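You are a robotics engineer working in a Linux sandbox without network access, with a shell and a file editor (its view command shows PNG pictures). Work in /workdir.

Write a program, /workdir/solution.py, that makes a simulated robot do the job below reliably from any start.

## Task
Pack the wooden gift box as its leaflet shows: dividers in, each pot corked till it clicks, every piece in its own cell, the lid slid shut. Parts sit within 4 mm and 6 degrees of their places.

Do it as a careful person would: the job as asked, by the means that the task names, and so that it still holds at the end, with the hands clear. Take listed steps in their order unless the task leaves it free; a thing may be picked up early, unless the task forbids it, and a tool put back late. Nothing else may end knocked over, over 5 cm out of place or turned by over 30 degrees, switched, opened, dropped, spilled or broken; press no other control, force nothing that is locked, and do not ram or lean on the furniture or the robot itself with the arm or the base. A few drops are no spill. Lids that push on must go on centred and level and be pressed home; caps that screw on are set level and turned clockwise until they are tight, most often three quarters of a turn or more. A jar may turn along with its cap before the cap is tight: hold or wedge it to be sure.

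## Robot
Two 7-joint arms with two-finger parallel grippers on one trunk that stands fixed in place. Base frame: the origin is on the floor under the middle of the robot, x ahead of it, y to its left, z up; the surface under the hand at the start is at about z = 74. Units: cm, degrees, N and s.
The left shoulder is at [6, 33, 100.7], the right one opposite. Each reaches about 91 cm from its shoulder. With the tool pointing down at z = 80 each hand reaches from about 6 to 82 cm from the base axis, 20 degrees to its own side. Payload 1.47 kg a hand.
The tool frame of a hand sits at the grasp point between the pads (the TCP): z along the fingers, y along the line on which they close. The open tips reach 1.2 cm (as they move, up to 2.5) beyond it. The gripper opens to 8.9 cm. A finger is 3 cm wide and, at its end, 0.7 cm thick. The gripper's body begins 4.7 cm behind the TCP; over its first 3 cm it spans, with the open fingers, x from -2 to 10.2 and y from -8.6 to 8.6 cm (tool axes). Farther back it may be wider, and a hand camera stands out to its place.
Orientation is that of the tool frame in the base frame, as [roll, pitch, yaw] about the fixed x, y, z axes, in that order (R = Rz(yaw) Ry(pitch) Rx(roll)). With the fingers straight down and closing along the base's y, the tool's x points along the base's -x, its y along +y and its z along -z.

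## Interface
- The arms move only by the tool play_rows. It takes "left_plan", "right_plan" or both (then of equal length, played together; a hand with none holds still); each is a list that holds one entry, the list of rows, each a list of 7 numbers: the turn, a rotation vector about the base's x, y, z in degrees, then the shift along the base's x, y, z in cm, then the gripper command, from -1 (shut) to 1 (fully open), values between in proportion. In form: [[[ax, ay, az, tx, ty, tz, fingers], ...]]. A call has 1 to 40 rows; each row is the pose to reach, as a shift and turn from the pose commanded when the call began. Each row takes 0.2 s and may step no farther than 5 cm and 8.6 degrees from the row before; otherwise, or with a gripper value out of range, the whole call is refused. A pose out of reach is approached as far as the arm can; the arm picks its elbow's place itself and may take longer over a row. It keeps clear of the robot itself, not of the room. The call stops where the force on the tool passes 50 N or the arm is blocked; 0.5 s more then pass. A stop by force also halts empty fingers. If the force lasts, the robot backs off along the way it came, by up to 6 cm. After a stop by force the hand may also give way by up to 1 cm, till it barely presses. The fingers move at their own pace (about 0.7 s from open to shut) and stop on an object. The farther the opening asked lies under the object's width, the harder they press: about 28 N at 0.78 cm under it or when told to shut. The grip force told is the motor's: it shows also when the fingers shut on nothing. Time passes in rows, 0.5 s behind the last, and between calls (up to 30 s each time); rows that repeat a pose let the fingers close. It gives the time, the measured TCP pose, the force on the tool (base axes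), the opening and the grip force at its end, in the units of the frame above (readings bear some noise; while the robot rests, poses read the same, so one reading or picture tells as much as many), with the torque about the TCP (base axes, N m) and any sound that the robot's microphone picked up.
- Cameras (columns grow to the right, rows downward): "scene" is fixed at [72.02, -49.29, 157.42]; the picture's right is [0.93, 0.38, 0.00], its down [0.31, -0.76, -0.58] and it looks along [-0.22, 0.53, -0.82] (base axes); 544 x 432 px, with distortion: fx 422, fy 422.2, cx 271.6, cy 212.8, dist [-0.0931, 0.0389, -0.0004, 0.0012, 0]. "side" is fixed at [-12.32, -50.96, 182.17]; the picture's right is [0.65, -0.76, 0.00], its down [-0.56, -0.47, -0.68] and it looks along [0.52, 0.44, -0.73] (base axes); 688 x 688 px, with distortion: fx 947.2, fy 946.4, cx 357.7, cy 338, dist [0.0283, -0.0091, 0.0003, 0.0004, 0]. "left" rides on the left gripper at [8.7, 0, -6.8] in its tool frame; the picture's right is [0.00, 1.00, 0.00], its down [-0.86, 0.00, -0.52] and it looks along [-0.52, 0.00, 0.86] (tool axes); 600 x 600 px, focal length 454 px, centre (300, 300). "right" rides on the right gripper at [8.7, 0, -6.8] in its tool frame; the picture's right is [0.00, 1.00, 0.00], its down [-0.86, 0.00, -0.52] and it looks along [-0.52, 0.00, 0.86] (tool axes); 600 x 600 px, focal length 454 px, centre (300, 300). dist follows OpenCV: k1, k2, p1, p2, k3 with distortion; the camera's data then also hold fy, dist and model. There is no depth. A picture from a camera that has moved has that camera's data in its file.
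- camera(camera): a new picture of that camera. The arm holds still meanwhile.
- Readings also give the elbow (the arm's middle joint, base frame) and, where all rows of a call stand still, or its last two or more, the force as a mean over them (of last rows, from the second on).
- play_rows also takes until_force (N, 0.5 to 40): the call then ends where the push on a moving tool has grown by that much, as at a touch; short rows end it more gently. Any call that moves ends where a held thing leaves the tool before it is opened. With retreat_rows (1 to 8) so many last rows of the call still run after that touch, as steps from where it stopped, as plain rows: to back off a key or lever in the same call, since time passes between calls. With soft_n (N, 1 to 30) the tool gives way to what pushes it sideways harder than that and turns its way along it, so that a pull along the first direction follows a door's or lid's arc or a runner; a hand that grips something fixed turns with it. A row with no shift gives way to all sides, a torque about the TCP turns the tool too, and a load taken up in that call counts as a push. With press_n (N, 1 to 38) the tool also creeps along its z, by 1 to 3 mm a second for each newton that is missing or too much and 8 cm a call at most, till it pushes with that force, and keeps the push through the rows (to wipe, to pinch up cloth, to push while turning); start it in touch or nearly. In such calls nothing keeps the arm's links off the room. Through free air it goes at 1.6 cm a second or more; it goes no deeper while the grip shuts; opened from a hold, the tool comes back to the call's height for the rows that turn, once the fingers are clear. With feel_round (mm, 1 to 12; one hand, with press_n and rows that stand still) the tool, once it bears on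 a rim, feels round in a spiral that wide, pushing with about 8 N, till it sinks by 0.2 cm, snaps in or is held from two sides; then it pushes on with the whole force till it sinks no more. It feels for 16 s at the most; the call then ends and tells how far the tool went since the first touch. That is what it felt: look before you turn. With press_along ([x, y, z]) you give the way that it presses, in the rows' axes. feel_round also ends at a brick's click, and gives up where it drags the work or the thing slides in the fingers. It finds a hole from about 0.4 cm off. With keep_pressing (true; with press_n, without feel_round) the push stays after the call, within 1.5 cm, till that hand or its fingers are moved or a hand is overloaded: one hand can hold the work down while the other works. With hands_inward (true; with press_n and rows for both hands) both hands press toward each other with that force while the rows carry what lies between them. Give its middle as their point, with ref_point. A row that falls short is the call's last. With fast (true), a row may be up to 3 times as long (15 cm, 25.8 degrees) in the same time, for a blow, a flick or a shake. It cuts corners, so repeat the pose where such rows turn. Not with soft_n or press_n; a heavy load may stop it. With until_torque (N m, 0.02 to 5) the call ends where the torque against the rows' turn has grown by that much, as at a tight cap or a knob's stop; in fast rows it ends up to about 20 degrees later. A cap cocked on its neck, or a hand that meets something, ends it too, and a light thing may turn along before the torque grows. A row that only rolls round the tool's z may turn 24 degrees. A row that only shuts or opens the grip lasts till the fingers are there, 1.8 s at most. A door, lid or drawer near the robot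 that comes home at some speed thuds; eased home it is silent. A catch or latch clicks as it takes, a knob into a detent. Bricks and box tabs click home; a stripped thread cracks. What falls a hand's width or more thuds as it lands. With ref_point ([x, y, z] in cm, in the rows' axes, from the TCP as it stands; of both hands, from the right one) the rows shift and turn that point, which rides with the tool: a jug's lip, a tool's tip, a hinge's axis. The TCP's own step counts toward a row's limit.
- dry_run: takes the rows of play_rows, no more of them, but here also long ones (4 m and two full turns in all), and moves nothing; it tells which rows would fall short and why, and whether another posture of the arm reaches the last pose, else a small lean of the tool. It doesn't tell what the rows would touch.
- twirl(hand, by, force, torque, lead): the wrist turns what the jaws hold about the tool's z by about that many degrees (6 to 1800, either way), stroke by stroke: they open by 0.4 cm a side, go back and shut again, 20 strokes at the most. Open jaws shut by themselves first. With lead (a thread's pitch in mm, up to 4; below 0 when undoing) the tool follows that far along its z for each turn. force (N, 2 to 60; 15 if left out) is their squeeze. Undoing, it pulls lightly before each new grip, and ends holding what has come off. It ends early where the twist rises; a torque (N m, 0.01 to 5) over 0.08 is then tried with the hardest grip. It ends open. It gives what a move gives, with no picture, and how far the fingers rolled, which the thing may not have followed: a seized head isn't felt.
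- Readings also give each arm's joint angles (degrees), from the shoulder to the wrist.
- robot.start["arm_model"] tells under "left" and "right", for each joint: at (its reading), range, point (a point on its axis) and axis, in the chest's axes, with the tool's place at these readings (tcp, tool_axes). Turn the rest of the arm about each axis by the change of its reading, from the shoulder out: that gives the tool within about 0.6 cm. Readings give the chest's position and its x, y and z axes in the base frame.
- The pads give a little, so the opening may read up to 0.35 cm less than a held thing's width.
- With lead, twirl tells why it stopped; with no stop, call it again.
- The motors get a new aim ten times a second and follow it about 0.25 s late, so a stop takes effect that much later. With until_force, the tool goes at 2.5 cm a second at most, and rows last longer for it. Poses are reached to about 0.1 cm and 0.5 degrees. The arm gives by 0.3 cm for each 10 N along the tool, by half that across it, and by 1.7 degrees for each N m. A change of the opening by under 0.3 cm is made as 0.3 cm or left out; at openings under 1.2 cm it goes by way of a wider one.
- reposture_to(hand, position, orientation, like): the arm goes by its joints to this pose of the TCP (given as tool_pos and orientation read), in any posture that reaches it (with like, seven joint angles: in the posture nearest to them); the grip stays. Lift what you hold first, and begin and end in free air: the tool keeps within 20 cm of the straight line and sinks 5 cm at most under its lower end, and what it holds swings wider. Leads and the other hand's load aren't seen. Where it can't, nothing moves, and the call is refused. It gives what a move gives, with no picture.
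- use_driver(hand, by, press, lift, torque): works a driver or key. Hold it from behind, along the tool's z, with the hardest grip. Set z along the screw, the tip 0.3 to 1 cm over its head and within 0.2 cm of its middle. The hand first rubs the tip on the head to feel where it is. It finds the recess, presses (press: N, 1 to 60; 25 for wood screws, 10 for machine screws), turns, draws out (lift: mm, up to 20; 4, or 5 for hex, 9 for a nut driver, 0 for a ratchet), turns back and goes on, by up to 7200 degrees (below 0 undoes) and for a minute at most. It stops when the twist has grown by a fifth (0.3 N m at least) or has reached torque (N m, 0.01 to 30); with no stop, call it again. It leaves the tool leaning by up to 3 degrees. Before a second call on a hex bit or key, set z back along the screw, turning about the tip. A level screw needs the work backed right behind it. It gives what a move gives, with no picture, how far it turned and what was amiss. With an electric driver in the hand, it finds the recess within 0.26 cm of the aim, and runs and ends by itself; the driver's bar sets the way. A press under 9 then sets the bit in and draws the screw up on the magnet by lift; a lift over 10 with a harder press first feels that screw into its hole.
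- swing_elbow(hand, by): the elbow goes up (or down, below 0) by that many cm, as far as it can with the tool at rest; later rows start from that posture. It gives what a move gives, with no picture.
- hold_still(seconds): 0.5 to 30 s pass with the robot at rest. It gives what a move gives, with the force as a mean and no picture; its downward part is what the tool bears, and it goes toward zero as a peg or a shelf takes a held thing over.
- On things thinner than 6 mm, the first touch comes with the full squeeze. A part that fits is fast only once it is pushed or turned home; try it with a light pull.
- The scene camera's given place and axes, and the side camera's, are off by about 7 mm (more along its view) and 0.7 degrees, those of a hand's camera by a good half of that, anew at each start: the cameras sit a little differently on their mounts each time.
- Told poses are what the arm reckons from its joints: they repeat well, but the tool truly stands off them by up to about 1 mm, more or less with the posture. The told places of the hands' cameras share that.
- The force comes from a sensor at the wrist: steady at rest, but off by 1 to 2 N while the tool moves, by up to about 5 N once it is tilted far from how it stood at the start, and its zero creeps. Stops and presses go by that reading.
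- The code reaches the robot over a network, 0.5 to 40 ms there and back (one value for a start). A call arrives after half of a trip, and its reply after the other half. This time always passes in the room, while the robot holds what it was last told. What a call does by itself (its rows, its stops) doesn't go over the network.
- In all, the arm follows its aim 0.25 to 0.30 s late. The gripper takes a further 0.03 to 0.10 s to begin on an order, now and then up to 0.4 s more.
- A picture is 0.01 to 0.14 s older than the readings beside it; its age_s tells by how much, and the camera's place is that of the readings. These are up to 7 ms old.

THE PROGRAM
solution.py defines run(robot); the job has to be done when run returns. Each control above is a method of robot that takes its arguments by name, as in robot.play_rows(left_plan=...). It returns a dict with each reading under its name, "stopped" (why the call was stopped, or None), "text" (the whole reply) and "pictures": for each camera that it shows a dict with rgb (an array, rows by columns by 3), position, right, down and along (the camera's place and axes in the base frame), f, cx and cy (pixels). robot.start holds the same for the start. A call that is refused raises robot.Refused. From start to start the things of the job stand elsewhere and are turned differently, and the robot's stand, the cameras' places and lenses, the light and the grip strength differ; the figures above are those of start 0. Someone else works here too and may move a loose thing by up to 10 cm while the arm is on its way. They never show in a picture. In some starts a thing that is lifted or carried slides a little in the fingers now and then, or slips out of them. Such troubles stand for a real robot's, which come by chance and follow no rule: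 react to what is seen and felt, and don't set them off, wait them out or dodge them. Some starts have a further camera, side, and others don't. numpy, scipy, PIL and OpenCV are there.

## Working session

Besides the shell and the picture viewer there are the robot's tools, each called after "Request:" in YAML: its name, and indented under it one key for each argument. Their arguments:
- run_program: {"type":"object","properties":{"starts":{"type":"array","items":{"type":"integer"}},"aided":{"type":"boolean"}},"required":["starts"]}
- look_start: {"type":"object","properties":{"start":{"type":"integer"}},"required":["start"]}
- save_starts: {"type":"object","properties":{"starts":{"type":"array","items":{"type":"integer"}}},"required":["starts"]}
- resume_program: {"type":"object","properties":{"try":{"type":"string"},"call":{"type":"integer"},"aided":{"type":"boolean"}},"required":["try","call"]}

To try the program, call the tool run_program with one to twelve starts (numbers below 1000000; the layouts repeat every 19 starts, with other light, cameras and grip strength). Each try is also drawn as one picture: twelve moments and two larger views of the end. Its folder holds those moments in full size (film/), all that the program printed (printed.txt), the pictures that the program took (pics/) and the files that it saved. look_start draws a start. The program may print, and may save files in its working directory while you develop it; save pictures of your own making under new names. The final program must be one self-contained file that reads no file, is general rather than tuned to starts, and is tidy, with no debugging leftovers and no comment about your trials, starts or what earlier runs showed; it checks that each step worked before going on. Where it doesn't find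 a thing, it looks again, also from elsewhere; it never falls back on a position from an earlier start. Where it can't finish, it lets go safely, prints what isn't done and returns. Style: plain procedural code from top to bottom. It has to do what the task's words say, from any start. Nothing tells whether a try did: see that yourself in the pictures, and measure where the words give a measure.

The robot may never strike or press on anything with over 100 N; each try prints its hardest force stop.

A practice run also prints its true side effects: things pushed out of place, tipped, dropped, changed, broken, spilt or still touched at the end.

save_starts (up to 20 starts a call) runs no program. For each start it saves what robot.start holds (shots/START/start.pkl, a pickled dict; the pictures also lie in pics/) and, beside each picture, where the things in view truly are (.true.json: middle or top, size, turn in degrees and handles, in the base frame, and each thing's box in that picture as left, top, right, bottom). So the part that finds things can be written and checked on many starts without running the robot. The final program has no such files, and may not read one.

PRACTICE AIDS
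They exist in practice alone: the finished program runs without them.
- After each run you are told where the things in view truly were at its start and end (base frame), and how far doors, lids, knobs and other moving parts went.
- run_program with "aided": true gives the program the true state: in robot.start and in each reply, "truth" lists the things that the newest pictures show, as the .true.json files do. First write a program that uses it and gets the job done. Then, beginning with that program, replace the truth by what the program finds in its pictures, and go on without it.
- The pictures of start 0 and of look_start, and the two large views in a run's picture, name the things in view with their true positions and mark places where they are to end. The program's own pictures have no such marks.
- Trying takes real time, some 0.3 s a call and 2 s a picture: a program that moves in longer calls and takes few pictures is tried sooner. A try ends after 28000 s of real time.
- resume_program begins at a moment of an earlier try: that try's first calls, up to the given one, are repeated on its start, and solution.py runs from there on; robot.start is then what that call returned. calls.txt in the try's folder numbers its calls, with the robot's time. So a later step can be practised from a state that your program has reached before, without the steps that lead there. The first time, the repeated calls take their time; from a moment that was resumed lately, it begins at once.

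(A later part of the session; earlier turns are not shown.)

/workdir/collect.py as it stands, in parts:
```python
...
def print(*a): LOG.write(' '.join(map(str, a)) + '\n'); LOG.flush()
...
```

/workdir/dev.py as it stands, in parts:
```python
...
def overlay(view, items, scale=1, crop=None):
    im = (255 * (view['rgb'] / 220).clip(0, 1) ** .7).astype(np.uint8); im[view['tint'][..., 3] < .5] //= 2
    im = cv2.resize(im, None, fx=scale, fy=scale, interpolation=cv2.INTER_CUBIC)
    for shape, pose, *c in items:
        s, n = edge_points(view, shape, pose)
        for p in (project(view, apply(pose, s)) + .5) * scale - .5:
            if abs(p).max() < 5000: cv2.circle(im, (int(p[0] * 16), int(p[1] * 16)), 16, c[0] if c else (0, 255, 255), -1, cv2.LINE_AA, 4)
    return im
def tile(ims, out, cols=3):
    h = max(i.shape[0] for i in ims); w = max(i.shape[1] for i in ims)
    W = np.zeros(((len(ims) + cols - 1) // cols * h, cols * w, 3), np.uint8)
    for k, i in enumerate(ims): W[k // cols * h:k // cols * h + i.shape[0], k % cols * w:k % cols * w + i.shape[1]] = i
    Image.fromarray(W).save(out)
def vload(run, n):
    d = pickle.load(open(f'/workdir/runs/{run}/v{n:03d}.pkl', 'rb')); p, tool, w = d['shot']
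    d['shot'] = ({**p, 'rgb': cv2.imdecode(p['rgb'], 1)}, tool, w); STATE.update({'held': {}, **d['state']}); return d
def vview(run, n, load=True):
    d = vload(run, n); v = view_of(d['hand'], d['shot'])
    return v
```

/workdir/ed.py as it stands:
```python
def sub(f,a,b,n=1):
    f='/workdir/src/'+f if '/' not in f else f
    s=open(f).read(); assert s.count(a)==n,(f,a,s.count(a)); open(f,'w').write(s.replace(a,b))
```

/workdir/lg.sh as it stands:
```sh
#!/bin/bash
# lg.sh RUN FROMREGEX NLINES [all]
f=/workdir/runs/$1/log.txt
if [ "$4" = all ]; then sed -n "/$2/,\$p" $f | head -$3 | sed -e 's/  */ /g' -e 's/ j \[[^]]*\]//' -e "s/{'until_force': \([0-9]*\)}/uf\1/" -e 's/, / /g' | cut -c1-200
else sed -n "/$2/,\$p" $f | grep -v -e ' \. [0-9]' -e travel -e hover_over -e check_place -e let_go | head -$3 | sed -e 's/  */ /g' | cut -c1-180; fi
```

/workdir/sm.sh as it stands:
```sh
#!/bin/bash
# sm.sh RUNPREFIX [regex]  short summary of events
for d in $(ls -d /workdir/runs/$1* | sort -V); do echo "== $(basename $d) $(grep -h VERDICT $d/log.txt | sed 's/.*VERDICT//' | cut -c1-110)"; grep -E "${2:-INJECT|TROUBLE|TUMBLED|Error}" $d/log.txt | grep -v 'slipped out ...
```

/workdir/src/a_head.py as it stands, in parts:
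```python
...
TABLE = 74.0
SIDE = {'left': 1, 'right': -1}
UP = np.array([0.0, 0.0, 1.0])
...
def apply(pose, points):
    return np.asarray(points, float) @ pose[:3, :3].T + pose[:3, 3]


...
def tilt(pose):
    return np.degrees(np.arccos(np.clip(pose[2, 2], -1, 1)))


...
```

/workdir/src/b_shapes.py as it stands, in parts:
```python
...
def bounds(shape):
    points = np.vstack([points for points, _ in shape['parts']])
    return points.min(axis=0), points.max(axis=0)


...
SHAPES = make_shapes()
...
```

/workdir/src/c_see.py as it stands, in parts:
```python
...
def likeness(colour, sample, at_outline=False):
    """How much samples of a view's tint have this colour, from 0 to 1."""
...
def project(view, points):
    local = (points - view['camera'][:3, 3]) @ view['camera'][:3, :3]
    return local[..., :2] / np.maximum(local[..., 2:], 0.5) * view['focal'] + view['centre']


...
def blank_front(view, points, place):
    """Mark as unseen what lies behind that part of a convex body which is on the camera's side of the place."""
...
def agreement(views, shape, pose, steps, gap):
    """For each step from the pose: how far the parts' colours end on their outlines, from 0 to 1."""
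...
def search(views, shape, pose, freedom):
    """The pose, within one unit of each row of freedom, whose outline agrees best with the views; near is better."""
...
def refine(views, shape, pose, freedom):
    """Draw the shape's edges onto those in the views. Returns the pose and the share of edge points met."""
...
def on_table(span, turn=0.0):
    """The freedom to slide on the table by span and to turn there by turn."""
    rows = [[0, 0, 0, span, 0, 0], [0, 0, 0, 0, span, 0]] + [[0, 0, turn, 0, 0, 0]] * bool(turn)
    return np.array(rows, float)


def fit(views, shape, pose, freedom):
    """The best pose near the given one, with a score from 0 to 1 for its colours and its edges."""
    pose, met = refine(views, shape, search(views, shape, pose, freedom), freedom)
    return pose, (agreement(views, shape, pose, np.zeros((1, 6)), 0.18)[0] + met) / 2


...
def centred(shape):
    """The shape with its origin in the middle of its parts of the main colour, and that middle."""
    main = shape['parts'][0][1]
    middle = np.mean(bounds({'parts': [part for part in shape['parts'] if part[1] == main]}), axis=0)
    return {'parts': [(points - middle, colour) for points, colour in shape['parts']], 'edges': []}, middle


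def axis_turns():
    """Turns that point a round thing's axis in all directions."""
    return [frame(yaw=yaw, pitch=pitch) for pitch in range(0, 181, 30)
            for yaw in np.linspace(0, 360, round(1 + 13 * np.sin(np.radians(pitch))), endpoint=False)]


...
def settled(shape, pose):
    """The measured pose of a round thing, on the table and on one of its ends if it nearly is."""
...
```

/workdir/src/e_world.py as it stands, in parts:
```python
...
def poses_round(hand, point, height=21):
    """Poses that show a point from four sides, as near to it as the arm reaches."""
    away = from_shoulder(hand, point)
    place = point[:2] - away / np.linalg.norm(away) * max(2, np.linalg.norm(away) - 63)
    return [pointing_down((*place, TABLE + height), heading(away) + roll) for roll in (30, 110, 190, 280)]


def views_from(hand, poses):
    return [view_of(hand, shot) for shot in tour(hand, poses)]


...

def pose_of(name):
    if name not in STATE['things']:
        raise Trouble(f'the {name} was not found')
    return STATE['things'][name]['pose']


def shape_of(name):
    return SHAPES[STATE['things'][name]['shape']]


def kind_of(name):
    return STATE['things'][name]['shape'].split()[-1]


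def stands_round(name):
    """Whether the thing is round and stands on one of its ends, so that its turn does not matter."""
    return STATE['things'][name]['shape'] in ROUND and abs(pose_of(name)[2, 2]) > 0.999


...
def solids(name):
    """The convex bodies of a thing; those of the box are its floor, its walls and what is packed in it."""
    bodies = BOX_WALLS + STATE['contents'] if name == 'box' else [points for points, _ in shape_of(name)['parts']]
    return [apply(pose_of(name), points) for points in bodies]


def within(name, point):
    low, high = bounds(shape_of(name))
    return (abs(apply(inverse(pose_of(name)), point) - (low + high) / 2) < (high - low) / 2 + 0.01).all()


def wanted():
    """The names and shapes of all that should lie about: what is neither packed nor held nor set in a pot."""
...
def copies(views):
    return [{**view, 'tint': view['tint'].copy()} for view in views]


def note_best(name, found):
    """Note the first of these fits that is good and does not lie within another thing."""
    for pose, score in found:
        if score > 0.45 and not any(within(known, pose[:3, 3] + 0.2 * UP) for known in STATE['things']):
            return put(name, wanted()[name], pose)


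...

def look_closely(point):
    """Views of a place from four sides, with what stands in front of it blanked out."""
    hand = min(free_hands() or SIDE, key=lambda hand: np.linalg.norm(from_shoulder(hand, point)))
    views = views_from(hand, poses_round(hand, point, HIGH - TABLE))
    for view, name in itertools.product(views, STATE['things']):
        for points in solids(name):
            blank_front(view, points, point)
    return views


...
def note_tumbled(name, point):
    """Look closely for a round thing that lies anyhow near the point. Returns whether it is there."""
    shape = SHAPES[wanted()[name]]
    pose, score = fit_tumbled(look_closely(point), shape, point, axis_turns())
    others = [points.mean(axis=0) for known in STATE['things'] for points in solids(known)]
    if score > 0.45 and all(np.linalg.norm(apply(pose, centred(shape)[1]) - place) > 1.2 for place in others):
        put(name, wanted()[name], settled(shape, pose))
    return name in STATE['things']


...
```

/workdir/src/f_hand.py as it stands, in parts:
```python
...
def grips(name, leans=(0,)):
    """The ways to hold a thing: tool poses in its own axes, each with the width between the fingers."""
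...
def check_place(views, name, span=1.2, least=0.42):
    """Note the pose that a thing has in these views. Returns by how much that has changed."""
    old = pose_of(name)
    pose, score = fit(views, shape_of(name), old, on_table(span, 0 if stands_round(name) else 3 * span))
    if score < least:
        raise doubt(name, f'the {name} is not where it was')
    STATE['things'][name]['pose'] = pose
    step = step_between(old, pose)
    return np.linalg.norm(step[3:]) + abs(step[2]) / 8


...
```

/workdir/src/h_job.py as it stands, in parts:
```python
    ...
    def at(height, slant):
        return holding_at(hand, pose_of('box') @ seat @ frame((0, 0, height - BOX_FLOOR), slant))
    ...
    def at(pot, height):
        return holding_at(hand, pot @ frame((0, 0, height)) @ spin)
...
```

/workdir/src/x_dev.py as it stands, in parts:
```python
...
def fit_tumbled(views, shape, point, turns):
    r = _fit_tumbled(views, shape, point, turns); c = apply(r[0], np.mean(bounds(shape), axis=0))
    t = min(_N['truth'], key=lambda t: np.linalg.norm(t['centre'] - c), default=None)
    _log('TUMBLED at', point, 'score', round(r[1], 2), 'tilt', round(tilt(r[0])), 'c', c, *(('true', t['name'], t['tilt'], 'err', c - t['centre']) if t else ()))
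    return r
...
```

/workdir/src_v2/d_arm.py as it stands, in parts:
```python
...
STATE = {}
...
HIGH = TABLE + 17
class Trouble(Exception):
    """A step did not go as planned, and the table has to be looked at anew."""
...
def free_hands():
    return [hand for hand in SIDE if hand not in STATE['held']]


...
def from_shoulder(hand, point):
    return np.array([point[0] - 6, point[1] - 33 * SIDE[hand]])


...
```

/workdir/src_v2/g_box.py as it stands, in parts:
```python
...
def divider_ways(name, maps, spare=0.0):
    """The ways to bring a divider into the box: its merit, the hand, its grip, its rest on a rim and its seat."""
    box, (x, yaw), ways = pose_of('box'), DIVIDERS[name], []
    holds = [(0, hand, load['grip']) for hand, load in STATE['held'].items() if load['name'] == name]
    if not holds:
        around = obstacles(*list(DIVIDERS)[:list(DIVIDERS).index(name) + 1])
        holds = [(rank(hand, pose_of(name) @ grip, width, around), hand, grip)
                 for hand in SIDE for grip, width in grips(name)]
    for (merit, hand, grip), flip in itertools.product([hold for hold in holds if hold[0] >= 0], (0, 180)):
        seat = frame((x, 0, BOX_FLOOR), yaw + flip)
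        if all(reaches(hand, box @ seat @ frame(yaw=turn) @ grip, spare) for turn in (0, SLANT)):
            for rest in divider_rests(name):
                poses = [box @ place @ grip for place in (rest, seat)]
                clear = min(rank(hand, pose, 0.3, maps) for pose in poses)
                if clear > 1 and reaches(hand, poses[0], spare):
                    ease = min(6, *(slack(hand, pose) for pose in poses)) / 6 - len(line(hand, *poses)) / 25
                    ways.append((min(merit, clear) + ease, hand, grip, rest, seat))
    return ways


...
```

```bash
cd /workdir && ./sm.sh 012 | cut -c1-135 | awk '!/TUMBLED/ || !(seen[$2 $3 $4 $5 $6 $7]++)' | head -120
```

```text
== 012_start13  BAD sliding lid [25.99 15.79 -6.65] tilt 0 (1) worst 31.13
 60.1 TROUBLE there is no way to bring the box to a better place
 191.9 INJECT cork 1 row 7 [54.41 -19.19 74.68 y-0.0 t0.0]
 553.6 INJECT match holder row 0 [62.66 -6.52 83.43 y48.2 t0.2]
 607.4 TUMBLED at [30. -16.4 82. ] score 0.09 tilt 151 c [29.23 -15.78 82.35] true cork 0 err [-25.57 3.52 7.35]
 625.8 TUMBLED at [26.8 -32.8 74.8] score 0.07 tilt 90 c [24.35 -33.81 76.19] true cork 0 err [-24.95 7.49 1.19]
 643.8 TUMBLED at [29.6 -32.8 82. ] score 0.09 tilt 61 c [28.73 -34.22 84.09] true cork 0 err [-20.57 7.08 9.09]
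 678.0 TUMBLED at [61.6 -6.4 74.8] score 0.66 tilt 0 c [62.66 -6.51 77.48] true match holder 0 err [-0.04 -0.01 0.08]
 694.9 INJECT cork 4 row 3 [49.23 -41.49 81.00 y0.0 t0.0]
 749.4 TUMBLED at [48.8 -41.2 74.8] score 0.96 tilt 1 c [48.67 -41.1 74.89] true cork 0 err [-0.03 0. -0.11]
 791.9 INJECT yellow pot row 2 [55.07 -34.92 79.81 y0.0 t0.0]
 844.8 TUMBLED at [53.2 -33.2 74.8] score 0.82 tilt 0 c [53.48 -34.22 76.76] true yellow pot 0 err [-0.02 -0.02 0.56]
 921.7 INJECT purple pot row 0 [56.30 -10.46 83.41 y58.3 t0.1]
 978.5 TUMBLED at [84.8 4.4 82. ] score 0.22 tilt 129 c [82.8 6.4 79.5] true cork 0 err [19.2 7.8 0.1]
1020.1 TUMBLED at [64. -8. 74.8] score -0.1 tilt 96 c [62.82 -7.03 74.63] true match holder 0 err [0.12 -0.53 -2.77]
1074.7 TUMBLED at [91.6 2. 79.6] score 0.23 tilt 121 c [93.5 -0.02 79.95] true cork 0 err [29.9 1.38 0.55]
1243.8 TUMBLED at [64.4 -6.4 74.8] score -0.4 tilt 120 c [63. -7.46 74.4 ] true match holder 0 err [0.3 -0.96 -3. ]
1243.8 TROUBLE the purple pot was not found
1315.0 TUMBLED at [85.2 4.4 82. ] score 0.15 tilt 124 c [81.94 5.74 81.15] true cork 0 err [18.34 7.14 1.75]
1410.3 TUMBLED at [91.6 1.6 79.6] score 0.23 tilt 148 c [92.35 0.23 79.57] true cork 0 err [28.75 1.63 0.17]
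1429.5 TUMBLED at [95.2 2. 74.8] score 0.15 tilt 86 c [97.22 3.32 76.29] true red pot 0 err [33.62 4.72 -0.51]
1448.5 TUMBLED at [84. 4. 83.2] score 0.13 tilt 71 c [83.55 5.77 83.91] true cork 0 err [19.95 7.17 4.51]
1618.7 TROUBLE the purple pot was not found
1939.4 TROUBLE the purple pot was not found
2104.7 TUMBLED at [94.8 2. 74.8] score 0.14 tilt 91 c [96.98 4.1 76.53] true red pot 0 err [33.38 5.5 -0.27]
2295.3 TROUBLE the purple pot was not found
== 012_start14  ok worst 0.30
 261.3 INJECT cork 1 row 1 [48.38 18.51 80.66 y49.5 t0.3]
 316.6 TUMBLED at [48.4 18.4 78.4] score 0.88 tilt 1 c [48.43 18.49 78.77] true cork 0 err [0.03 -0.01 -0.13]
 475.6 INJECT burner row 17 [53.40 -2.69 83.68 y17.1 t0.0]
 534.9 TUMBLED at [59.2 -8. 76. ] score 0.82 tilt 99 c [57.73 -6.94 75.72] true brass burner 98 err [0.13 0.06 -0.08]
 575.7 TUMBLED at [51.2 -9.6 76.15] score 0.79 tilt 98 c [51.24 -9.37 75.76] true brass burner 98 err [0.14 0.03 -0.04]
 623.6 TUMBLED at [43.2 12.8 76.15] score 0.84 tilt 99 c [43.26 12.75 75.79] true brass burner 98 err [-0.04 -0.05 -0.01]
 680.0 TUMBLED at [52.8 -8. 76.8] score 0.76 tilt 0 c [52.82 -8. 76.92] true brass burner 0 err [0.02 0. 0.12]
 720.3 INJECT match holder row 3 [47.97 -15.99 75.41 y-0.1 t0.2]
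 785.5 INJECT cork 4 row 2 [42.33 -7.61 80.39 y-19.9 t0.2]
 843.7 TUMBLED at [41.2 -7.6 78.4] score 0.9 tilt 1 c [41.3 -7.37 78.71] true cork 0 err [0. 0.03 -0.19]
== 012_start15  ok worst 0.23
 222.1 INJECT cork 4 row 5 [41.36 0.80 81.00 y-13.4 t0.0]
 278.4 TUMBLED at [47.2 7.2 74.8] score 0.67 tilt 179 c [47.2 7.18 75.04] true cork 180 err [-0. -0.02 0.04]
 315.0 TROUBLE the fingers met something on the way down to the cork 4
 435.7 TUMBLED at [57.6 -19.2 75.37] score 0.79 tilt 92 c [57.58 -18.83 75.34] true cork 94 err [0.08 0.07 -0.06]
 483.2 TUMBLED at [54.4 -17.6 75.04] score 0.93 tilt 1 c [54.39 -17.5 74.91] true cork 0 err [0.09 -0. -0.09]
 502.6 INJECT cork 3 row 15 [44.16 8.74 81.00 y83.4 t0.0]
 557.3 TUMBLED at [51.2 -3.6 76. ] score 0.52 tilt 29 c [51.08 -3.65 75.22] true cork 94 err [-0.02 0.05 -0.18]
 572.4 TROUBLE the fingers met something on the way down to the cork 3
 722.0 TROUBLE the cork does not sit in the green pot
 779.2 TUMBLED at [40.8 16.4 79.6] score 0.75 tilt 87 c [40.44 16.19 79.21] true cork 88 err [-0.06 -0.01 0.01]
 830.5 TUMBLED at [49.6 -1.6 75.04] score 0.94 tilt 1 c [49.92 -0.95 74.91] true cork 0 err [0.02 0.05 -0.09]
 903.6 INJECT burner row 7 [48.29 -23.55 83.68 y10.4 t0.0]
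 958.6 TUMBLED at [52. -31.2 76. ] score 0.79 tilt 99 c [51.14 -29.86 75.78] true brass burner 98 err [0.04 -0.06 -0.02]
1000.7 TUMBLED at [48. -24. 76.15] score 0.78 tilt 99 c [48.08 -23.82 75.79] true brass burner 98 err [0.08 -0.02 -0.01]
1040.1 TUMBLED at [46.4 -22.4 76.15] score 0.79 tilt 99 c [46.58 -22.46 75.79] true brass burner 98 err [0.08 0.04 -0.01]
1078.0 TUMBLED at [46.4 -20.8 76.15] score 0.8 tilt 99 c [46.46 -20.82 75.78] true brass burner 98 err [0.06 -0.02 -0.02]
1124.7 TUMBLED at [46.4 -20.8 76.8] score 0.75 tilt 0 c [46.5 -20.43 76.94] true brass burner 0 err [0.1 -0.03 0.14]
1124.7 TROUBLE the burner could not be stood up
1279.7 INJECT yellow pot row 7 [54.29 9.26 83.68 y20.5 t0.0]
1332.8 TUMBLED at [62.8 42.8 74.8] score -0.04 tilt 120 c [63.93 43.24 75.57] true matchbox 0 err [-0.57 0.04 0.77]
1357.0 TUMBLED at [42.4 -41.2 76. ] score 0.17 tilt 91 c [40.3 -41.27 76.36] true mould half 0 err [-2. 3.73 0.06]
1375.0 TUMBLED at [49.2 -41.2 77.2] score 0.18 tilt 91 c [46.8 -41.51 76.29] true mould half 0 err [-2. 3.49 -0.01]
1407.3 TUMBLED at [61.6 2.4 74.8] score -0.04 tilt 148 c [60. 3.97 75.92] true brass burner 0 err [-1.2 1.37 -1.48]
1425.2 TUMBLED at [53.2 9.2 76. ] score 0.78 tilt 0 c [53.65 10.31 76.78] true yellow pot 0 err [-0.05 0.01 0.58]
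== 012_start16  BAD sliding lid [25.9  14.96 -6.65] tilt 0; yellow pot [10.   -8.38 -0.6 ] tilt 0; cork [0.08 5.24 0.  ] tilt
 126.8 TROUBLE the box is not where it was
 339.9 INJECT red pot row 11 [59.83 9.24 83.68 y48.7 t0.0]
 389.6 TUMBLED at [86.4 -46.4 74.8] score 0.22 tilt 87 c [87.8 -48.3 76.23] true pin tamper 0 err [20.3 -7.3 -1.27]
 408.4 TUMBLED at [61.6 35.6 76. ] score 0.11 tilt 90 c [63.49 35.94 75.23] true rose packet 0 err [-0.51 -0.06 0.13]
 426.8 TUMBLED at [66.8 36.4 74.8] score 0.07 tilt 89 c [64.42 36. 75.18] true rose packet 0 err [0.42 -0. 0.08]
 460.9 TUMBLED at [59.2 10.4 83.2] score 0.66 tilt 1 c [58.35 10.02 84.33] true red pot 0 err [-0.05 0.02 0.63]
 553.6 INJECT green pot row 5 [53.93 24.40 83.68 y4.2 t0.0]
 605.2 TUMBLED at [52.8 27.2 74.8] score 0.79 tilt 0 c [53.45 26.27 76.81] true green pot 0 err [-0.05 -0.03 0.61]
 718.0 TROUBLE the yellow pot is not where it was
 763.0 TUMBLED at [68. 44. 74.8] score 0.17 tilt 86 c [68.68 42.87 75.38] true sandal packet 0 err [15.18 7.37 0.28]
 781.1 TUMBLED at [47.6 -42.8 77.2] score 0.23 tilt 91 c [45.91 -41.18 76.4 ] true mould half 0 err [-1.39 3.82 0.1 ]
 798.7 TUMBLED at [54.4 -49.2 74.8] score 0.24 tilt 92 c [55.15 -48.61 76.18] true mould half 0 err [1.35 -3.61 -0.12]
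 832.3 TUMBLED at [59.2 2.8 79.6] score 0.32 tilt 61 c [59.81 2.34 77.52] true brass burner 0 err [0.41 -0.46 0.12]
 849.9 TUMBLED at [49.6 -0.8 74.8] score 0.89 tilt 0 c [50.1 -0.06 76.29] true yellow pot 0 err [-0. -0.16 0.09]
 885.2 INJECT cork 4 row 16 [49.93 4.45 81.00 y-17.2 t0.0]
 943.2 TUMBLED at [55.2 10.4 74.8] score 0.65 tilt 4 c [55.03 10.22 74.4 ] true cork 180 err [-0.07 0.02 -0.6 ]
 973.1 TROUBLE the yellow pot is not where it was
1028.4 TUMBLED at [68. 43.6 74.8] score 0.25 tilt 120 c [69.45 43.23 76.18] true matchbox 0 err [-0.05 0.03 1.38]
1046.3 TUMBLED at [49.2 0.4 76. ] score 0.88 tilt 0 c [50.04 0.05 76.27] true yellow pot 0 err [-0.06 -0.05 0.07]
1090.1 TROUBLE the cork 4 is not where it was
1136.6 TUMBLED at [54.8 -10.4 74.8] score 0.73 tilt 179 c [54.89 -10.29 75.13] true cork 180 err [-0.01 -0.09 0.13]
1180.3 TUMBLED at [54.4 -17.6 75.37] score 0.79 tilt 93 c [54.03 -17.32 75.39] true cork 94 err [-0.07 -0.12 -0.01]
1216.7 TUMBLED at [49.6 -19.2 75.37] score 0.78 tilt 94 c [49.61 -19.3 75.46] true cork 94 err [0.01 -0.1 0.06]
1265.7 TUMBLED at [48. -19.2 75.04] score 0.96 tilt 1 c [48.03 -19.16 74.99] true cork 0 err [-0.07 -0.06 -0.01]
1287.4 TROUBLE the yellow pot is not where it was
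1350.4 TUMBLED at [47.2 -42.8 76. ] score 0.24 tilt 93 c [45.95 -41.33 76.76] true mould half 0 err [-1.35 3.67 0.46]
1410.3 TROUBLE the yellow pot is not where it was
== 012_start17  BAD sliding lid [-22.84  -5.61  -6.65] tilt 0; brass burner [-38.89   9.91  -0.6 ] tilt 0; match holder [-21.
 251.1 INJECT red pot row 14 [49.89 15.53 83.68 y44.6 t0.0]
 304.9 TUMBLED at [56.8 46. 74.8] score 0.09 tilt 90 c [54.35 46.01 75.19] true rose packet 0 err [0.35 0.01 0.09]
 323.1 TUMBLED at [51.6 45.6 76. ] score 0.07 tilt 90 c [53.62 46. 75.2 ] true rose packet 0 err [-0.38 -0. 0.1 ]
 341.4 TUMBLED at [46.4 16.4 74.8] score 0.74 tilt 0 c [46.82 17.01 76.8 ] true red pot 0 err [0.02 0.01 0.6 ]
 360.1 TUMBLED at [34.8 27.6 74.8] score 0.91 tilt 0 c [34.52 28.45 76.21] true purple pot 0 err [0.02 -0.05 0.01]
 371.4 TROUBLE the red pot is not where it was
 421.6 TUMBLED at [56.4 46.4 76. ] score 0.06 tilt 92 c [54.35 45.96 75.18] true rose packet 0 err [0.35 -0.04 0.08]
 487.5 TROUBLE the red pot is not where it was
 536.5 TUMBLED at [56.4 45.6 76. ] score 0.05 tilt 88 c [54.49 45.99 75.24] true rose packet 0 err [0.49 -0.01 0.14]
 554.6 TUMBLED at [52. 45.6 76. ] score 0.08 tilt 90 c [53.6 45.99 75.21] true rose packet 0 err [-0.4 -0.01 0.11]
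 603.8 TROUBLE the red pot is not where it was
 719.5 TROUBLE the red pot is not where it was
== 012_start18  BAD long divider [-2.44 21.8  -2.2 ] tilt 90; short divider [-4.76 11.08 -0.2 ] tilt 0; short divider [ 0.54 
KeyError: 'long divider'
```

```bash
cd /workdir && grep -B7 -m1 'TROUBLE the yellow pot is not' runs/012_start16/log.txt | cut -c1-170; grep -B6 -m1 'TROUBLE the box is not' runs/012_start16/log.txt | cut -c1-170; grep -B8 -m1 'TROUBLE the red pot is not' runs/012_start17/log.txt | cut -c1-170
```

```text
 715.3       . 450 play l 1  [41.55 -8.37 77.11 y-179.8 t0.2] w 2.77 F [-0.5, 0.0, -0.1] M [-0.01, -0.08, 0.01] j [2, -1, 50]  
 715.3     hover_over left yellow pot . 0.35
 715.3       travel left [50.05 0.04 84.11 y-190.0 t0.2]
 718.0         . 451 play l 11  [50.02 0.04 84.19 y-190.0 t0.3] w 2.77 F [-0.3, 0.0, -0.4] M [0.0, -0.05, 0.01] j [1, 0, 27]  
 718.0       pic 109 left
 718.0       HELD cork [-0.    0.03  0.02] tilt 0 yaw -169.8
 718.0       fit ['yellow pot'] ([48.89 -0.13 74.00 y0.0 t0.0] 0.30) moved [ 0.   -1.15 -0.16  0.  ] err [-1.21 -0.23  0.  ] -47.0
 718.0       TROUBLE the yellow pot is not where it was
 122.2   hover_over left box . 0.50
 122.2     travel left [56.63 3.82 87.34 y77.0 t0.0]
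 126.8       . 81 play l 20  [56.59 3.85 87.34 y77.2 t0.2] w 0.29 F [-0.1, 0.0, -0.5] M [0.01, -0.01, 0.01] j [30, -17, -62]  
 126.8     pic 22 left
 126.8     HELD long divider [-0.02 -0.01 -0.02] tilt 0 yaw -0.2
 126.8     fit ['box'] ([62.81 1.88 74.00 y-103.0 t0.0] 0.42) moved [-0.03  0.83 -0.23  0.  ] err [ 0.81 -0.22  0.04] -0.0
 126.8     TROUBLE the box is not where it was
 369.4         . 230 play l 15 {'until_force': 12} [46.82 17.07 84.44 y-188.1 t0.1] w 4.72 F [0.6, 0.2, 0.1] M [-0.04, 0.1, 0.0] j [0, 0, 13]  
 369.4       pic 59 left
 369.4       fit ['red corked'] ([46.90 16.99 74.00 y-198.0 t0.0] 0.44) moved [ 0.    0.09 -0.02  0.  ] err [ 0.1  -0.01  0.72] -131.0
 369.4       check_place . red pot -> 0.09
 371.4     . 232 play l 7 {'until_force': 6.0} [46.91 17.00 80.99 y-188.1 t0.1] w 4.72 F [0.1, 0.1, 0.1] M [-0.03, 0.02, 0.01] j [0, 0, 13]  
 371.4     feel left [46.90 16.99 80.98 y-188.0 t0.0] -> 0.01
 371.4     pic 60 left
 371.4     fit ['red corked'] ([45.88 17.00 74.00 y-198.0 t0.0] 0.19) moved [ 0.   -1.02  0.01  0.  ] err [-0.92 -0.    0.72] -131.0
 371.4     TROUBLE the red pot is not where it was
```

```bash
cd /workdir && cat > tmp/show.py <<'E'
exec(open('/workdir/dev.py').read())
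# show.py run:pic:shape:truthname ...
ims=[]
for a in sys.argv[1:]:
    run,n,shape,*tn=a.split(':'); d=vload(run,int(n)); v=vview(run,int(n)); items=[]
    if shape:
        name=tn[0] if tn else shape
        if name in STATE['things']: items.append((SHAPES[shape],pose_of(name)))
    im=overlay(v,items)
    if shape:
        like=(likeness(SHAPES[shape]['parts'][0][1],v['tint'],True)*255).astype(np.uint8)
        im=np.vstack([im,np.dstack([like]*3)])
    ims.append(cv2.resize(im,None,fx=.6,fy=.6,interpolation=cv2.INTER_AREA))
tile(ims,'/workdir/tmp/o.png',len(ims))
E
python3 tmp/show.py "012_start16:109:yellow pot" 012_start16:22:box "012_start17:59:red corked:red pot" "012_start17:60:red corked:red pot"
```

```text
(no output)
```

View /workdir/tmp/o.png

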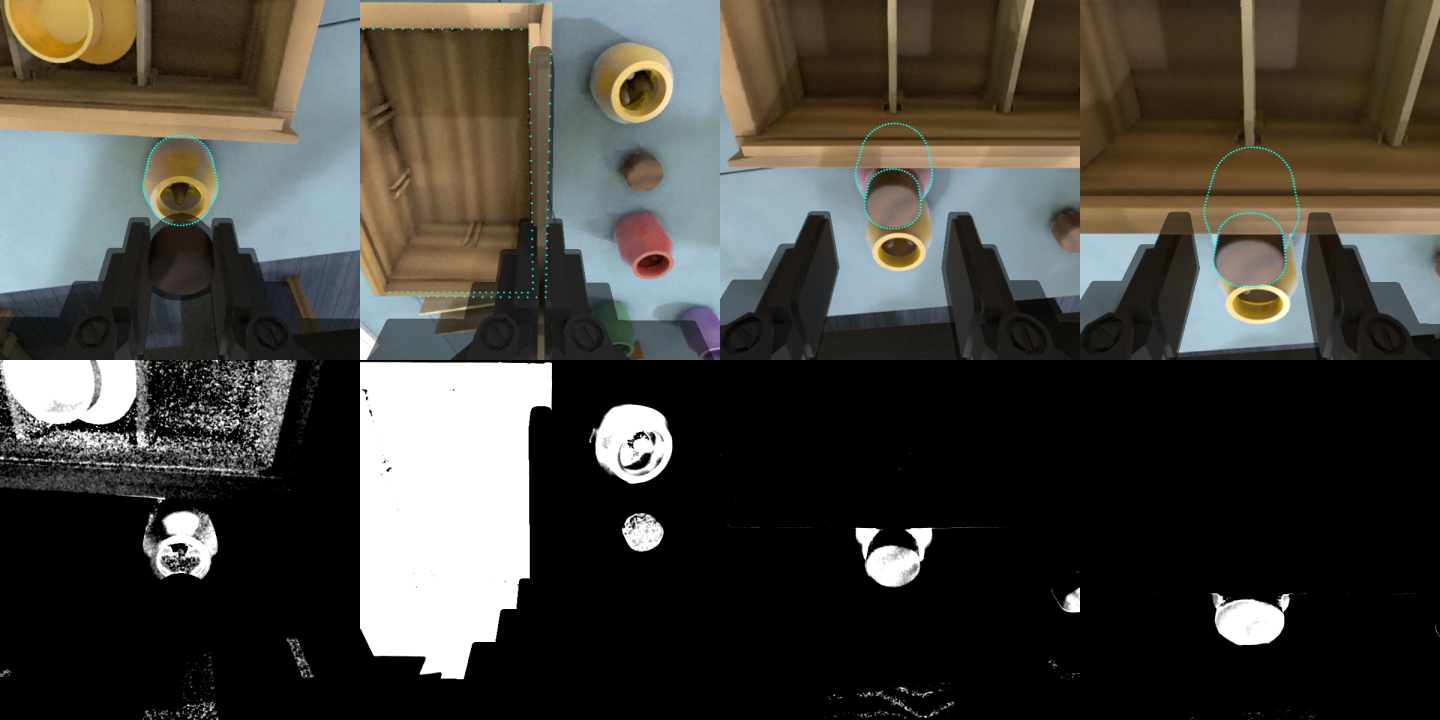

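```bash
cd /workdir && python3 - <<'E'
exec(open('ed.py').read())
sub('c_see.py', '''    pose, met = refine(views, shape, search(views, shape, pose, freedom), freedom)
    return pose, (agreement(views, shape, pose, np.zeros((1, 6)), 0.18)[0] + met) / 2
''', '''    found = [refine(views, shape, start, freedom) for start in (pose, search(views, shape, pose, freedom))]
    return max(((pose, (agreement(views, shape, pose, np.zeros((1, 6)), 0.18)[0] + met) / 2) for pose, met in found),
               key=lambda entry: entry[1])
''')
sub('e_world.py', '''def look_closely(point):
    """Views of a place from four sides, with what stands in front of it blanked out."""
    hand = min(free_hands() or SIDE, key=lambda hand: np.linalg.norm(from_shoulder(hand, point)))
    views = views_from(hand, poses_round(hand, point, HIGH - TABLE))
    for view, name in itertools.product(views, STATE['things']):
        for points in solids(name):
            blank_front(view, points, point)
    return views
''', '''def past_others(views, point, own=None):
    """The views with all that stands in front of the point blanked out, but for the thing that is looked at."""
    views = copies(views)
    for view, name in itertools.product(views, STATE['things']):
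        for points in solids(name) if name != own else ():
            blank_front(view, points, point)
    return views


def look_closely(point):
    """Views of a place from four sides."""
    hand = min(free_hands() or SIDE, key=lambda hand: np.linalg.norm(from_shoulder(hand, point)))
    return past_others(views_from(hand, poses_round(hand, point, HIGH - TABLE)), point)
''')
sub('f_hand.py', '''    old = pose_of(name)
''', '''    old = pose_of(name)
    views = views if name == 'box' or old[2, 3] > TABLE + 6 else past_others(views, solids(name)[0].mean(axis=0), name)
''')
sub('g_box.py', "for hand in SIDE for grip, width in grips(name)]", "for hand in SIDE for grip, width in grips(name)]")
sub('e_world.py', '''def shape_of(name):
    return SHAPES[STATE['things'][name]['shape']]


def kind_of(name):
    return STATE['things'][name]['shape'].split()[-1]
''', '''def shape_of(name):
    return SHAPES[known(name)['shape']]


def kind_of(name):
    return known(name)['shape'].split()[-1]
''')
sub('e_world.py', '''def pose_of(name):
    if name not in STATE['things']:
        raise Trouble(f'the {name} was not found')
    return STATE['things'][name]['pose']
''', '''def known(name):
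    if name not in STATE['things']:
        raise Trouble(f'the {name} was not found')
    return STATE['things'][name]


def pose_of(name):
    return known(name)['pose']
''')
sub('e_world.py', "within(known, pose[:3, 3] + 0.2 * UP) for known in STATE['things']", "within(thing, pose[:3, 3] + 0.2 * UP) for thing in STATE['things']")
sub('e_world.py', "for known in STATE['things'] for points in solids(known)]", "for thing in STATE['things'] for points in solids(thing)]")
E
cat > tmp/hov3.py <<'E'
exec(open('/workdir/dev.py').read())
import re, collections, multiprocessing as mp
TN={'box':'gift box','lid':'sliding lid','burner':'brass burner'}
def cases():
    for f in sorted(sum((glob.glob(f'/workdir/runs/{p}*/log.txt') for p in sys.argv[1:]),[])):
        L=open(f).read().split('\n'); run=f.split('/')[-2]; pics=[]
        for l in L:
            m=re.search(r' pic (\d+)',l)
            if m: pics.append(int(m.group(1)))
            m=re.search(r'check_place \. ([a-z0-9 ]+?)( [\d.]+ [\d.]+)? -> ',l) or re.search(r'TROUBLE the ([a-z0-9 ]+?)() is not where',l)
            if m and 'divider' not in m.group(1) and (m.group(2) or '').strip() in ('','0.80 0.30'): yield run,pics[-1],m.group(1),(0.8 if m.group(2) else 1.2)
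def one(c):
    run,n,name,span=c; d=vload(run,n); STATE.setdefault('contents',[]); v=vview(run,n)
    if name not in STATE['things']: return None
    old=pose_of(name); sh=shape_of(name)
    views=[v] if name=='box' else past_others([v],solids(name)[0].mean(axis=0),name)
    pose,s=fit(views,sh,old,on_table(span,0 if stands_round(name) else 3*span))
    tn=TN.get(name,'cork' if 'cork ' in name else name); T=[t for t in d['truth'] if t['name']==tn]
    if not T: return c,s,None,None,kind_of(name)
    t=min(T,key=lambda t:np.linalg.norm(t['centre'][:2]-old[:2,3]))
    return c,s,np.linalg.norm(t['centre'][:2]-pose[:2,3]),np.linalg.norm(t['centre'][:2]-old[:2,3]),kind_of(name)+('Y' if 'yellow' in name else '')
with mp.Pool(2) as p: R=[r for r in p.map(one,list(cases())) if r]
G=collections.defaultdict(list)
for c,s,e,e0,k in R:
    if e is None or e0>1.5: print('away',c,round(s,2),e0 and round(e0,1))
    else:
        G[k,c[3]].append((s,e))
        if e>0.3 or s<0.42: print('poor',c,round(s,2),round(e,2),round(e0,2))
for k in sorted(G): a=np.array(G[k]); print(k,len(a),'score',np.percentile(a[:,0],[0,5,50]),'err',np.percentile(a[:,1],[50,95,100]))
E
time python3 tmp/hov3.py 011 012
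```

```text
away ('011_start10', 38, 'red pot', 1.2) 0.0 9.1
away ('011_start2', 93, 'cork 4', 1.2) 0.72 None
away ('011_start2', 94, 'cork 4', 0.8) 0.6 None
away ('011_start4', 59, 'cork 4', 1.2) 0.04 5.5
away ('011_start5', 76, 'box', 1.2) 0.61 2.7
away ('011_start5', 77, 'box', 1.2) 0.59 3.5
away ('011_start5', 78, 'box', 1.2) 0.57 4.4
poor ('012_start15', 43, 'cork 4', 1.2) 0.62 0.35 0.02
poor ('012_start15', 44, 'cork 4', 1.2) 0.65 0.32 0.35
away ('012_start16', 175, 'cork 4', 1.2) 0.0 5.9
('box', 1.2) 226 score [0.57 0.69 0.88] err [0.06 0.15 0.23]
('burner', 0.8) 20 score [0.58 0.6  0.64] err [0.07 0.19 0.26]
('burner', 1.2) 20 score [0.61 0.68 0.71] err [0.09 0.17 0.23]
('cork', 0.8) 79 score [0.48 0.64 0.79] err [0.13 0.25 0.29]
('cork', 1.2) 82 score [0.62 0.7  0.88] err [0.12 0.22 0.35]
('corked', 0.8) 47 score [0.51 0.53 0.62] err [0.13 0.21 0.3 ]
('corked', 1.2) 106 score [0.49 0.54 0.74] err [0.09 0.19 0.27]
('corkedY', 0.8) 16 score [0.52 0.52 0.61] err [0.11 0.2  0.21]
('corkedY', 1.2) 30 score [0.56 0.64 0.75] err [0.08 0.15 0.17]
('holder', 0.8) 16 score [0.65 0.65 0.75] err [0.08 0.14 0.18]
('holder', 1.2) 17 score [0.73 0.74 0.82] err [0.08 0.13 0.14]
('lid', 1.2) 19 score [0.67 0.68 0.72] err [0.07 0.14 0.14]
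('pot', 0.8) 3 score [0.51 0.53 0.69] err [0.12 0.19 0.2 ]
('pot', 1.2) 49 score [0.64 0.69 0.79] err [0.06 0.19 0.22]
('potY', 0.8) 2 score [0.76 0.76 0.81] err [0.04 0.05 0.05]
('potY', 1.2) 21 score [0.62 0.63 0.8 ] err [0.06 0.13 0.16]
real	0m21.767s
user	0m36.921s
sys	0m3.068s
```

```bash
cd /workdir && grep -A14 -m1 'pic 75 ' runs/011_start5/log.txt | grep -v -e travel -e check_place | cut -c1-150; python3 tmp/show.py 011_start5:76:box 011_start5:77:box 011_start5:78:box; ./lg.sh 012_start15 'pic 43 ' 9 all; grep -m1 THINGS runs/012_start13/log.txt;  grep THINGS runs/012_start13/log.txt | sed -n 2p
```

```text
 623.2     pic 75 right
 623.2     HELD purple pot [-0.16 -0.02  0.75] tilt 1 yaw 52.1
 623.2     fit ['box'] ([56.56 -1.46 74.00 y-61.2 t0.0] 0.64) moved [ 0.03 -0.67  1.27  0.  ] err [-0.04  0.14  1.44] -90.2
 624.6       . 359 play r 3  [56.78 -7.26 90.68 y-151.4 t0.1] w 2.77 F [-0.4, -0.1, 0.1] M [0.0, -0.06, -0.01] j [16, -7, 3]  
 624.6     pic 76 right
 624.6     HELD purple pot [-0.1   0.01  0.69] tilt 1 yaw 52.5
 624.6     fit ['box'] ([56.21 -0.76 74.00 y-61.1 t0.0] 0.60) moved [ 0.05 -0.35  0.7   0.  ] err [-0.39  0.84  1.44] -90.1
 625.9       . 361 play r 3  [56.38 -6.67 90.70 y-151.0 t0.1] w 2.77 F [-0.8, -0.6, -0.2] M [0.07, -0.14, -0.01] j [16, -7, 3]  
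 625.9     pic 77 right
 625.9     HELD purple pot [-0.14  0.09  0.7 ] tilt 1 yaw 52.1
 625.9     fit ['box'] ([55.77 -0.05 74.00 y-61.1 t0.0] 0.61) moved [ 0.04 -0.44  0.71  0.  ] err [-0.83  1.55  1.44] -90.1
 310.1 pic 43 right
 310.1 fit ['cork'] ([47.46 7.44 76.08 y-252.6 t0.0] 0.62) moved [0. 0.26 0.26 0. ] err [0.26 0.24 0.04] 87.4
 310.1 check_place . cork 4 -> 0.37
 310.1 travel right [45.30 3.33 80.00 y62.4 t45.0]
 311.3 . 184 play r 3 [45.38 3.37 83.79 y62.6 t44.9] w 4.75 F [-0.3 -0.2 -0.6] M [0.09 -0.04 -0.03] 
 313.6 . 185 play r 9 uf12 [45.25 3.35 79.94 y62.2 t44.9] w 4.75 F [-0.1 -0.4 0.1] M [0.05 0.01 0.0] 
 313.6 pic 44 right
 313.6 fit ['cork'] ([47.44 7.40 76.08 y-252.6 t0.0] 0.65) moved [ 0. -0.01 -0.04 0. ] err [0.24 0.2 0.04] 87.4
 313.6 check_place . cork 4 -> 0.04
  60.1     THINGS box:67,-5,0.0,t0 stand:66,11,0.0,t0 long divider:66,14,0.4,t0 first short divider:66,11,0.4,t0 second short divider:66,7,0.4,t0 lid:70,-35,0.0,t0 red pot:48,5,0.0,t0 green pot:45,15,0.0,t0 burner:51,-6,0.0,t0 match holder:48,-19,0.0,t0 yellow pot:55,-35,0.0,t0 purple pot:55,-27,0.0,t0 cork 1:54,-14,0.0,t0 cork 2:65,-22,0.0,t0 cork 3:48,-34,0.0,t0 cork 4:49,-41,0.0,t0 MISSING []
 119.1     THINGS stand:66,11,0.0,t0 long divider:66,14,0.4,t0 first short divider:66,11,0.4,t0 second short divider:66,7,0.4,t0 box:67,-5,0.0,t0 lid:70,-35,0.0,t0 red pot:48,5,0.0,t0 green pot:45,15,0.0,t0 burner:52,-6,0.0,t0 match holder:48,-19,0.0,t0 yellow pot:55,-35,0.0,t0 purple pot:55,-27,0.0,t0 cork 1:54,-14,0.0,t0 cork 2:65,-22,0.0,t0 cork 3:48,-34,0.0,t0 cork 4:49,-41,0.0,t0 MISSING []
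```

View /workdir/tmp/o.png

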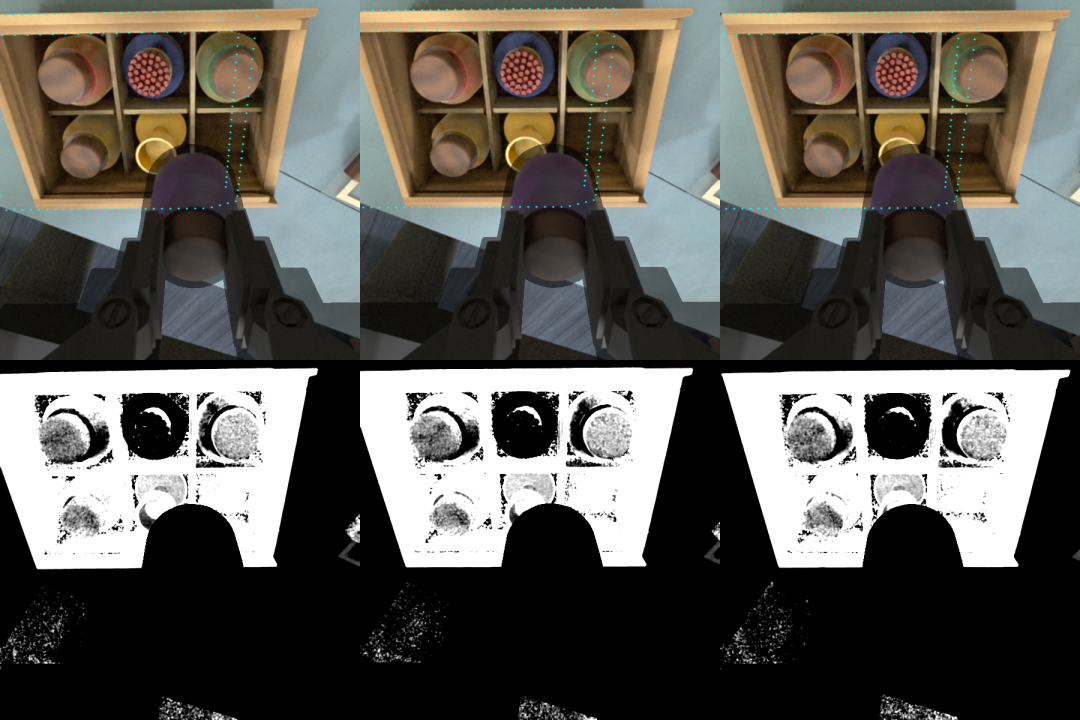

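```bash
cd /workdir && ./lg.sh 012_start15 'pic 44 ' 9 all | tail -6; grep -E 'resting_pose|^ *[0-9.]+ +take|set_down' runs/012_start15/log.txt | sed -n '/burner/,$p' | grep -v -- '-> None' | head -14 | sed -e 's/  */ /g' | cut -c1-150; grep -B5 'TUMBLED.*score 0.52' runs/012_start15/log.txt | grep pic; grep -B12 'TUMBLED.*-0.6 \]' runs/012_start16/log.txt | grep pic;  grep -B12 'TUMBLED.*score 0.52' runs/012_start15/log.txt | grep pic; grep -B8 'TUMBLED at \[64\. ' runs/012_start13/log.txt | head -9 | grep -e pic -e TUMB | cut -c1-100
```

```text
 315.0 . 187 play r 9 {'until_force': 6.0} [45.51 3.89 79.38 y62.1 t44.9] w 4.75 F [-0.6 -0.2 -0.6] M [0.09 -0.08 -0.06] stopped in row 4 (right hand): the force on the tool changed 
 315.0 feel right [46.69 5.97 76.97 y62.4 t45.0] -> 3.39
 315.0 TROUBLE the fingers met something on the way down to the cork 4
 315.0 look_anew
 315.9 . 188 play r 1 [45.52 3.88 79.37 y62.1 t44.9] w 5.28 F [-0.2 0.1 -0.4] M [0.05 -0.03 -0.04] 
 318.1 . 189 play r 8 [45.47 3.80 90.96 y62.1 t44.8] w 5.28 F [-0.1 -0.3 -0.6] M [0.11 -0.02 0.0] 
 891.5 take right burner [0.00 -0.00 5.73 y-250.0 t0.0] 2.75
 958.6 resting_pose burner right [-1.45 0.00 -0.50 y-180.0 t75.0] 4.30 90 -> [45.26 -24.59 76.15 y12.1 t90.0]
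 958.6 take right burner [-1.45 0.00 -0.50 y-180.0 t75.0] 4.30
 975.3 set_down right [45.26 -24.59 76.15 y12.1 t90.0]
1000.7 resting_pose burner right [-1.45 0.00 -0.50 y-180.0 t75.0] 4.30 90 -> [43.69 -23.11 76.15 y14.7 t90.0]
1000.7 take right burner [-1.45 0.00 -0.50 y-180.0 t75.0] 4.30
1016.6 set_down right [43.69 -23.11 76.15 y14.7 t90.0]
1040.1 resting_pose burner right [-1.63 0.00 4.75 y-180.0 t90.0] 2.75 90 -> [43.72 -21.61 76.15 y16.8 t90.0]
1040.1 take right burner [-1.63 0.00 4.75 y-180.0 t90.0] 2.75
1055.1 set_down right [43.72 -21.61 76.15 y16.8 t90.0]
1078.0 resting_pose burner right [-1.70 0.00 5.77 y-180.0 t60.0] 2.75 0 -> [46.40 -20.80 74.00 y86.8 t0.0]
1078.0 take right burner [-1.70 0.00 5.77 y-180.0 t60.0] 2.75
1093.6 set_down right [46.40 -20.80 74.00 y86.8 t0.0]
1156.4 take right burner [-0.00 0.00 5.73 y0.0 t0.0] 2.75
 554.1       pic 79 right
 557.3       pic 80 right
 933.9       pic 152 left
 937.0       pic 153 left
 940.0       pic 154 left
 943.2       pic 155 left
 548.0       pic 77 right
 551.0       pic 78 right
 554.1       pic 79 right
 557.3       pic 80 right
1013.8       pic 151 right
1016.9       pic 152 right
1020.1       pic 153 right
1020.1       TUMBLED at [64.  -8.  74.8] score -0.1 tilt 96 c [62.82 -7.03 74.63] true match holder 
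```

```bash
cd /workdir && cat > tmp/tum.py <<'E'
exec(open('/workdir/dev.py').read())
import re, multiprocessing as mp
def cases(prefixes):
    for f in sorted(sum((glob.glob(f'/workdir/runs/{p}*/log.txt') for p in prefixes),[])):
        run=f.split('/')[-2]; pics=[]
        for l in open(f):
            m=re.search(r' pic (\d+)',l)
            if m: pics.append(int(m.group(1)))
            m=re.search(r'note_tumbled (.*) \.$',l)
            if m: name=m.group(1)
            m=re.search(r'TUMBLED at \[(.*?)\] score ([-\d.]+)',l)
            if m: yield run,pics[-4:],name,np.array(m.group(1).split(),float),float(m.group(2))
def load(c):
    run,pics,name,point,_=c; V=[vview(run,n) for n in pics]; T=sum((vload(run,n)['truth'] for n in pics),[])
    return past_others(V,point),SHAPES[wanted()[name]],[t for t in T if t['name']==('cork' if 'cork' in name else {'burner':'brass burner'}.get(name,name))]
def one(c):
    V,shape,T=load(c); t0=time.process_time(); pose,s=fit_tumbled(V,shape,c[3],axis_turns()); dt=time.process_time()-t0
    pose=settled(shape,pose); cen=apply(pose,centred(shape)[1] if 'pot' in c[2] else np.mean(bounds(shape),axis=0))
    t=min(T,key=lambda t:np.linalg.norm(t['centre']-c[3]),default=None)
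    if t is None or np.linalg.norm(t['centre']-c[3])>4: return c,s,None,None,dt
    return c,s,np.linalg.norm(t['centre']-cen),(round(tilt(pose)),t['tilt']),dt
if __name__=='__main__':
    C=list(cases(sys.argv[1:])); C=[c for k,c in enumerate(C) if c[4]>0.3 or k%6==0]
    with mp.Pool(2) as p: R=p.map(one,C)
    print('false',sorted(round(r[1],2) for r in R if r[2] is None)[-8:]); good=[r for r in R if r[2] is not None]
    print('true',len(good),np.percentile([r[1] for r in good],[0,10,50]),'err',np.percentile([r[2] for r in good],[50,90,100]),'cpu',np.mean([r[4] for r in R]))
    for c,s,e,tl,_ in good:
        if s<0.55 or e>0.3 or abs(tl[0]-tl[1])>8: print(c[0],c[1][0],c[2],c[3],round(s,2),round(e,2),tl)
E
cat > tmp/tumshow.py <<'E'
import sys; A=sys.argv[1:]; __name__='x'
exec(open('/workdir/tmp/tum.py').read())
ims=[]
for a in A:
    run,n=a.split(':'); c=[c for c in cases([run]) if c[0]==run and c[1][0]==int(n)][0]; V,shape,T=load(c); pose,s=fit_tumbled(V,shape,c[3],axis_turns()); print(a,round(s,2),round(tilt(pose)),pose[:3,3])
    for v in V:
        u=project(v,c[3]).astype(int); im=np.pad(overlay(v,[(shape,pose)],2),((400,400),(400,400),(0,0))); r=130
        ims.append(im[2*u[1]+400-r:2*u[1]+400+r,2*u[0]+400-r:2*u[0]+400+r])
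tile(ims,'/workdir/tmp/o.png',4)
E
python3 tmp/tumshow.py 012_start15:77 012_start16:152 012_start13:150; python3 tmp/show.py 012_start13:146: 012_start13:147: 2>&1 | tail -1; cp tmp/o.png tmp/o2.png; python3 tmp/tumshow.py 012_start15:77 012_start16:152 >/dev/null
```

```text
012_start15:77 0.52 29 [50.94 -3.16 74.32]
012_start16:152 0.65 4 [54.97 10.26 73.36]
012_start13:150 -0.09 96 [63.74 -4.28 74.96]
```

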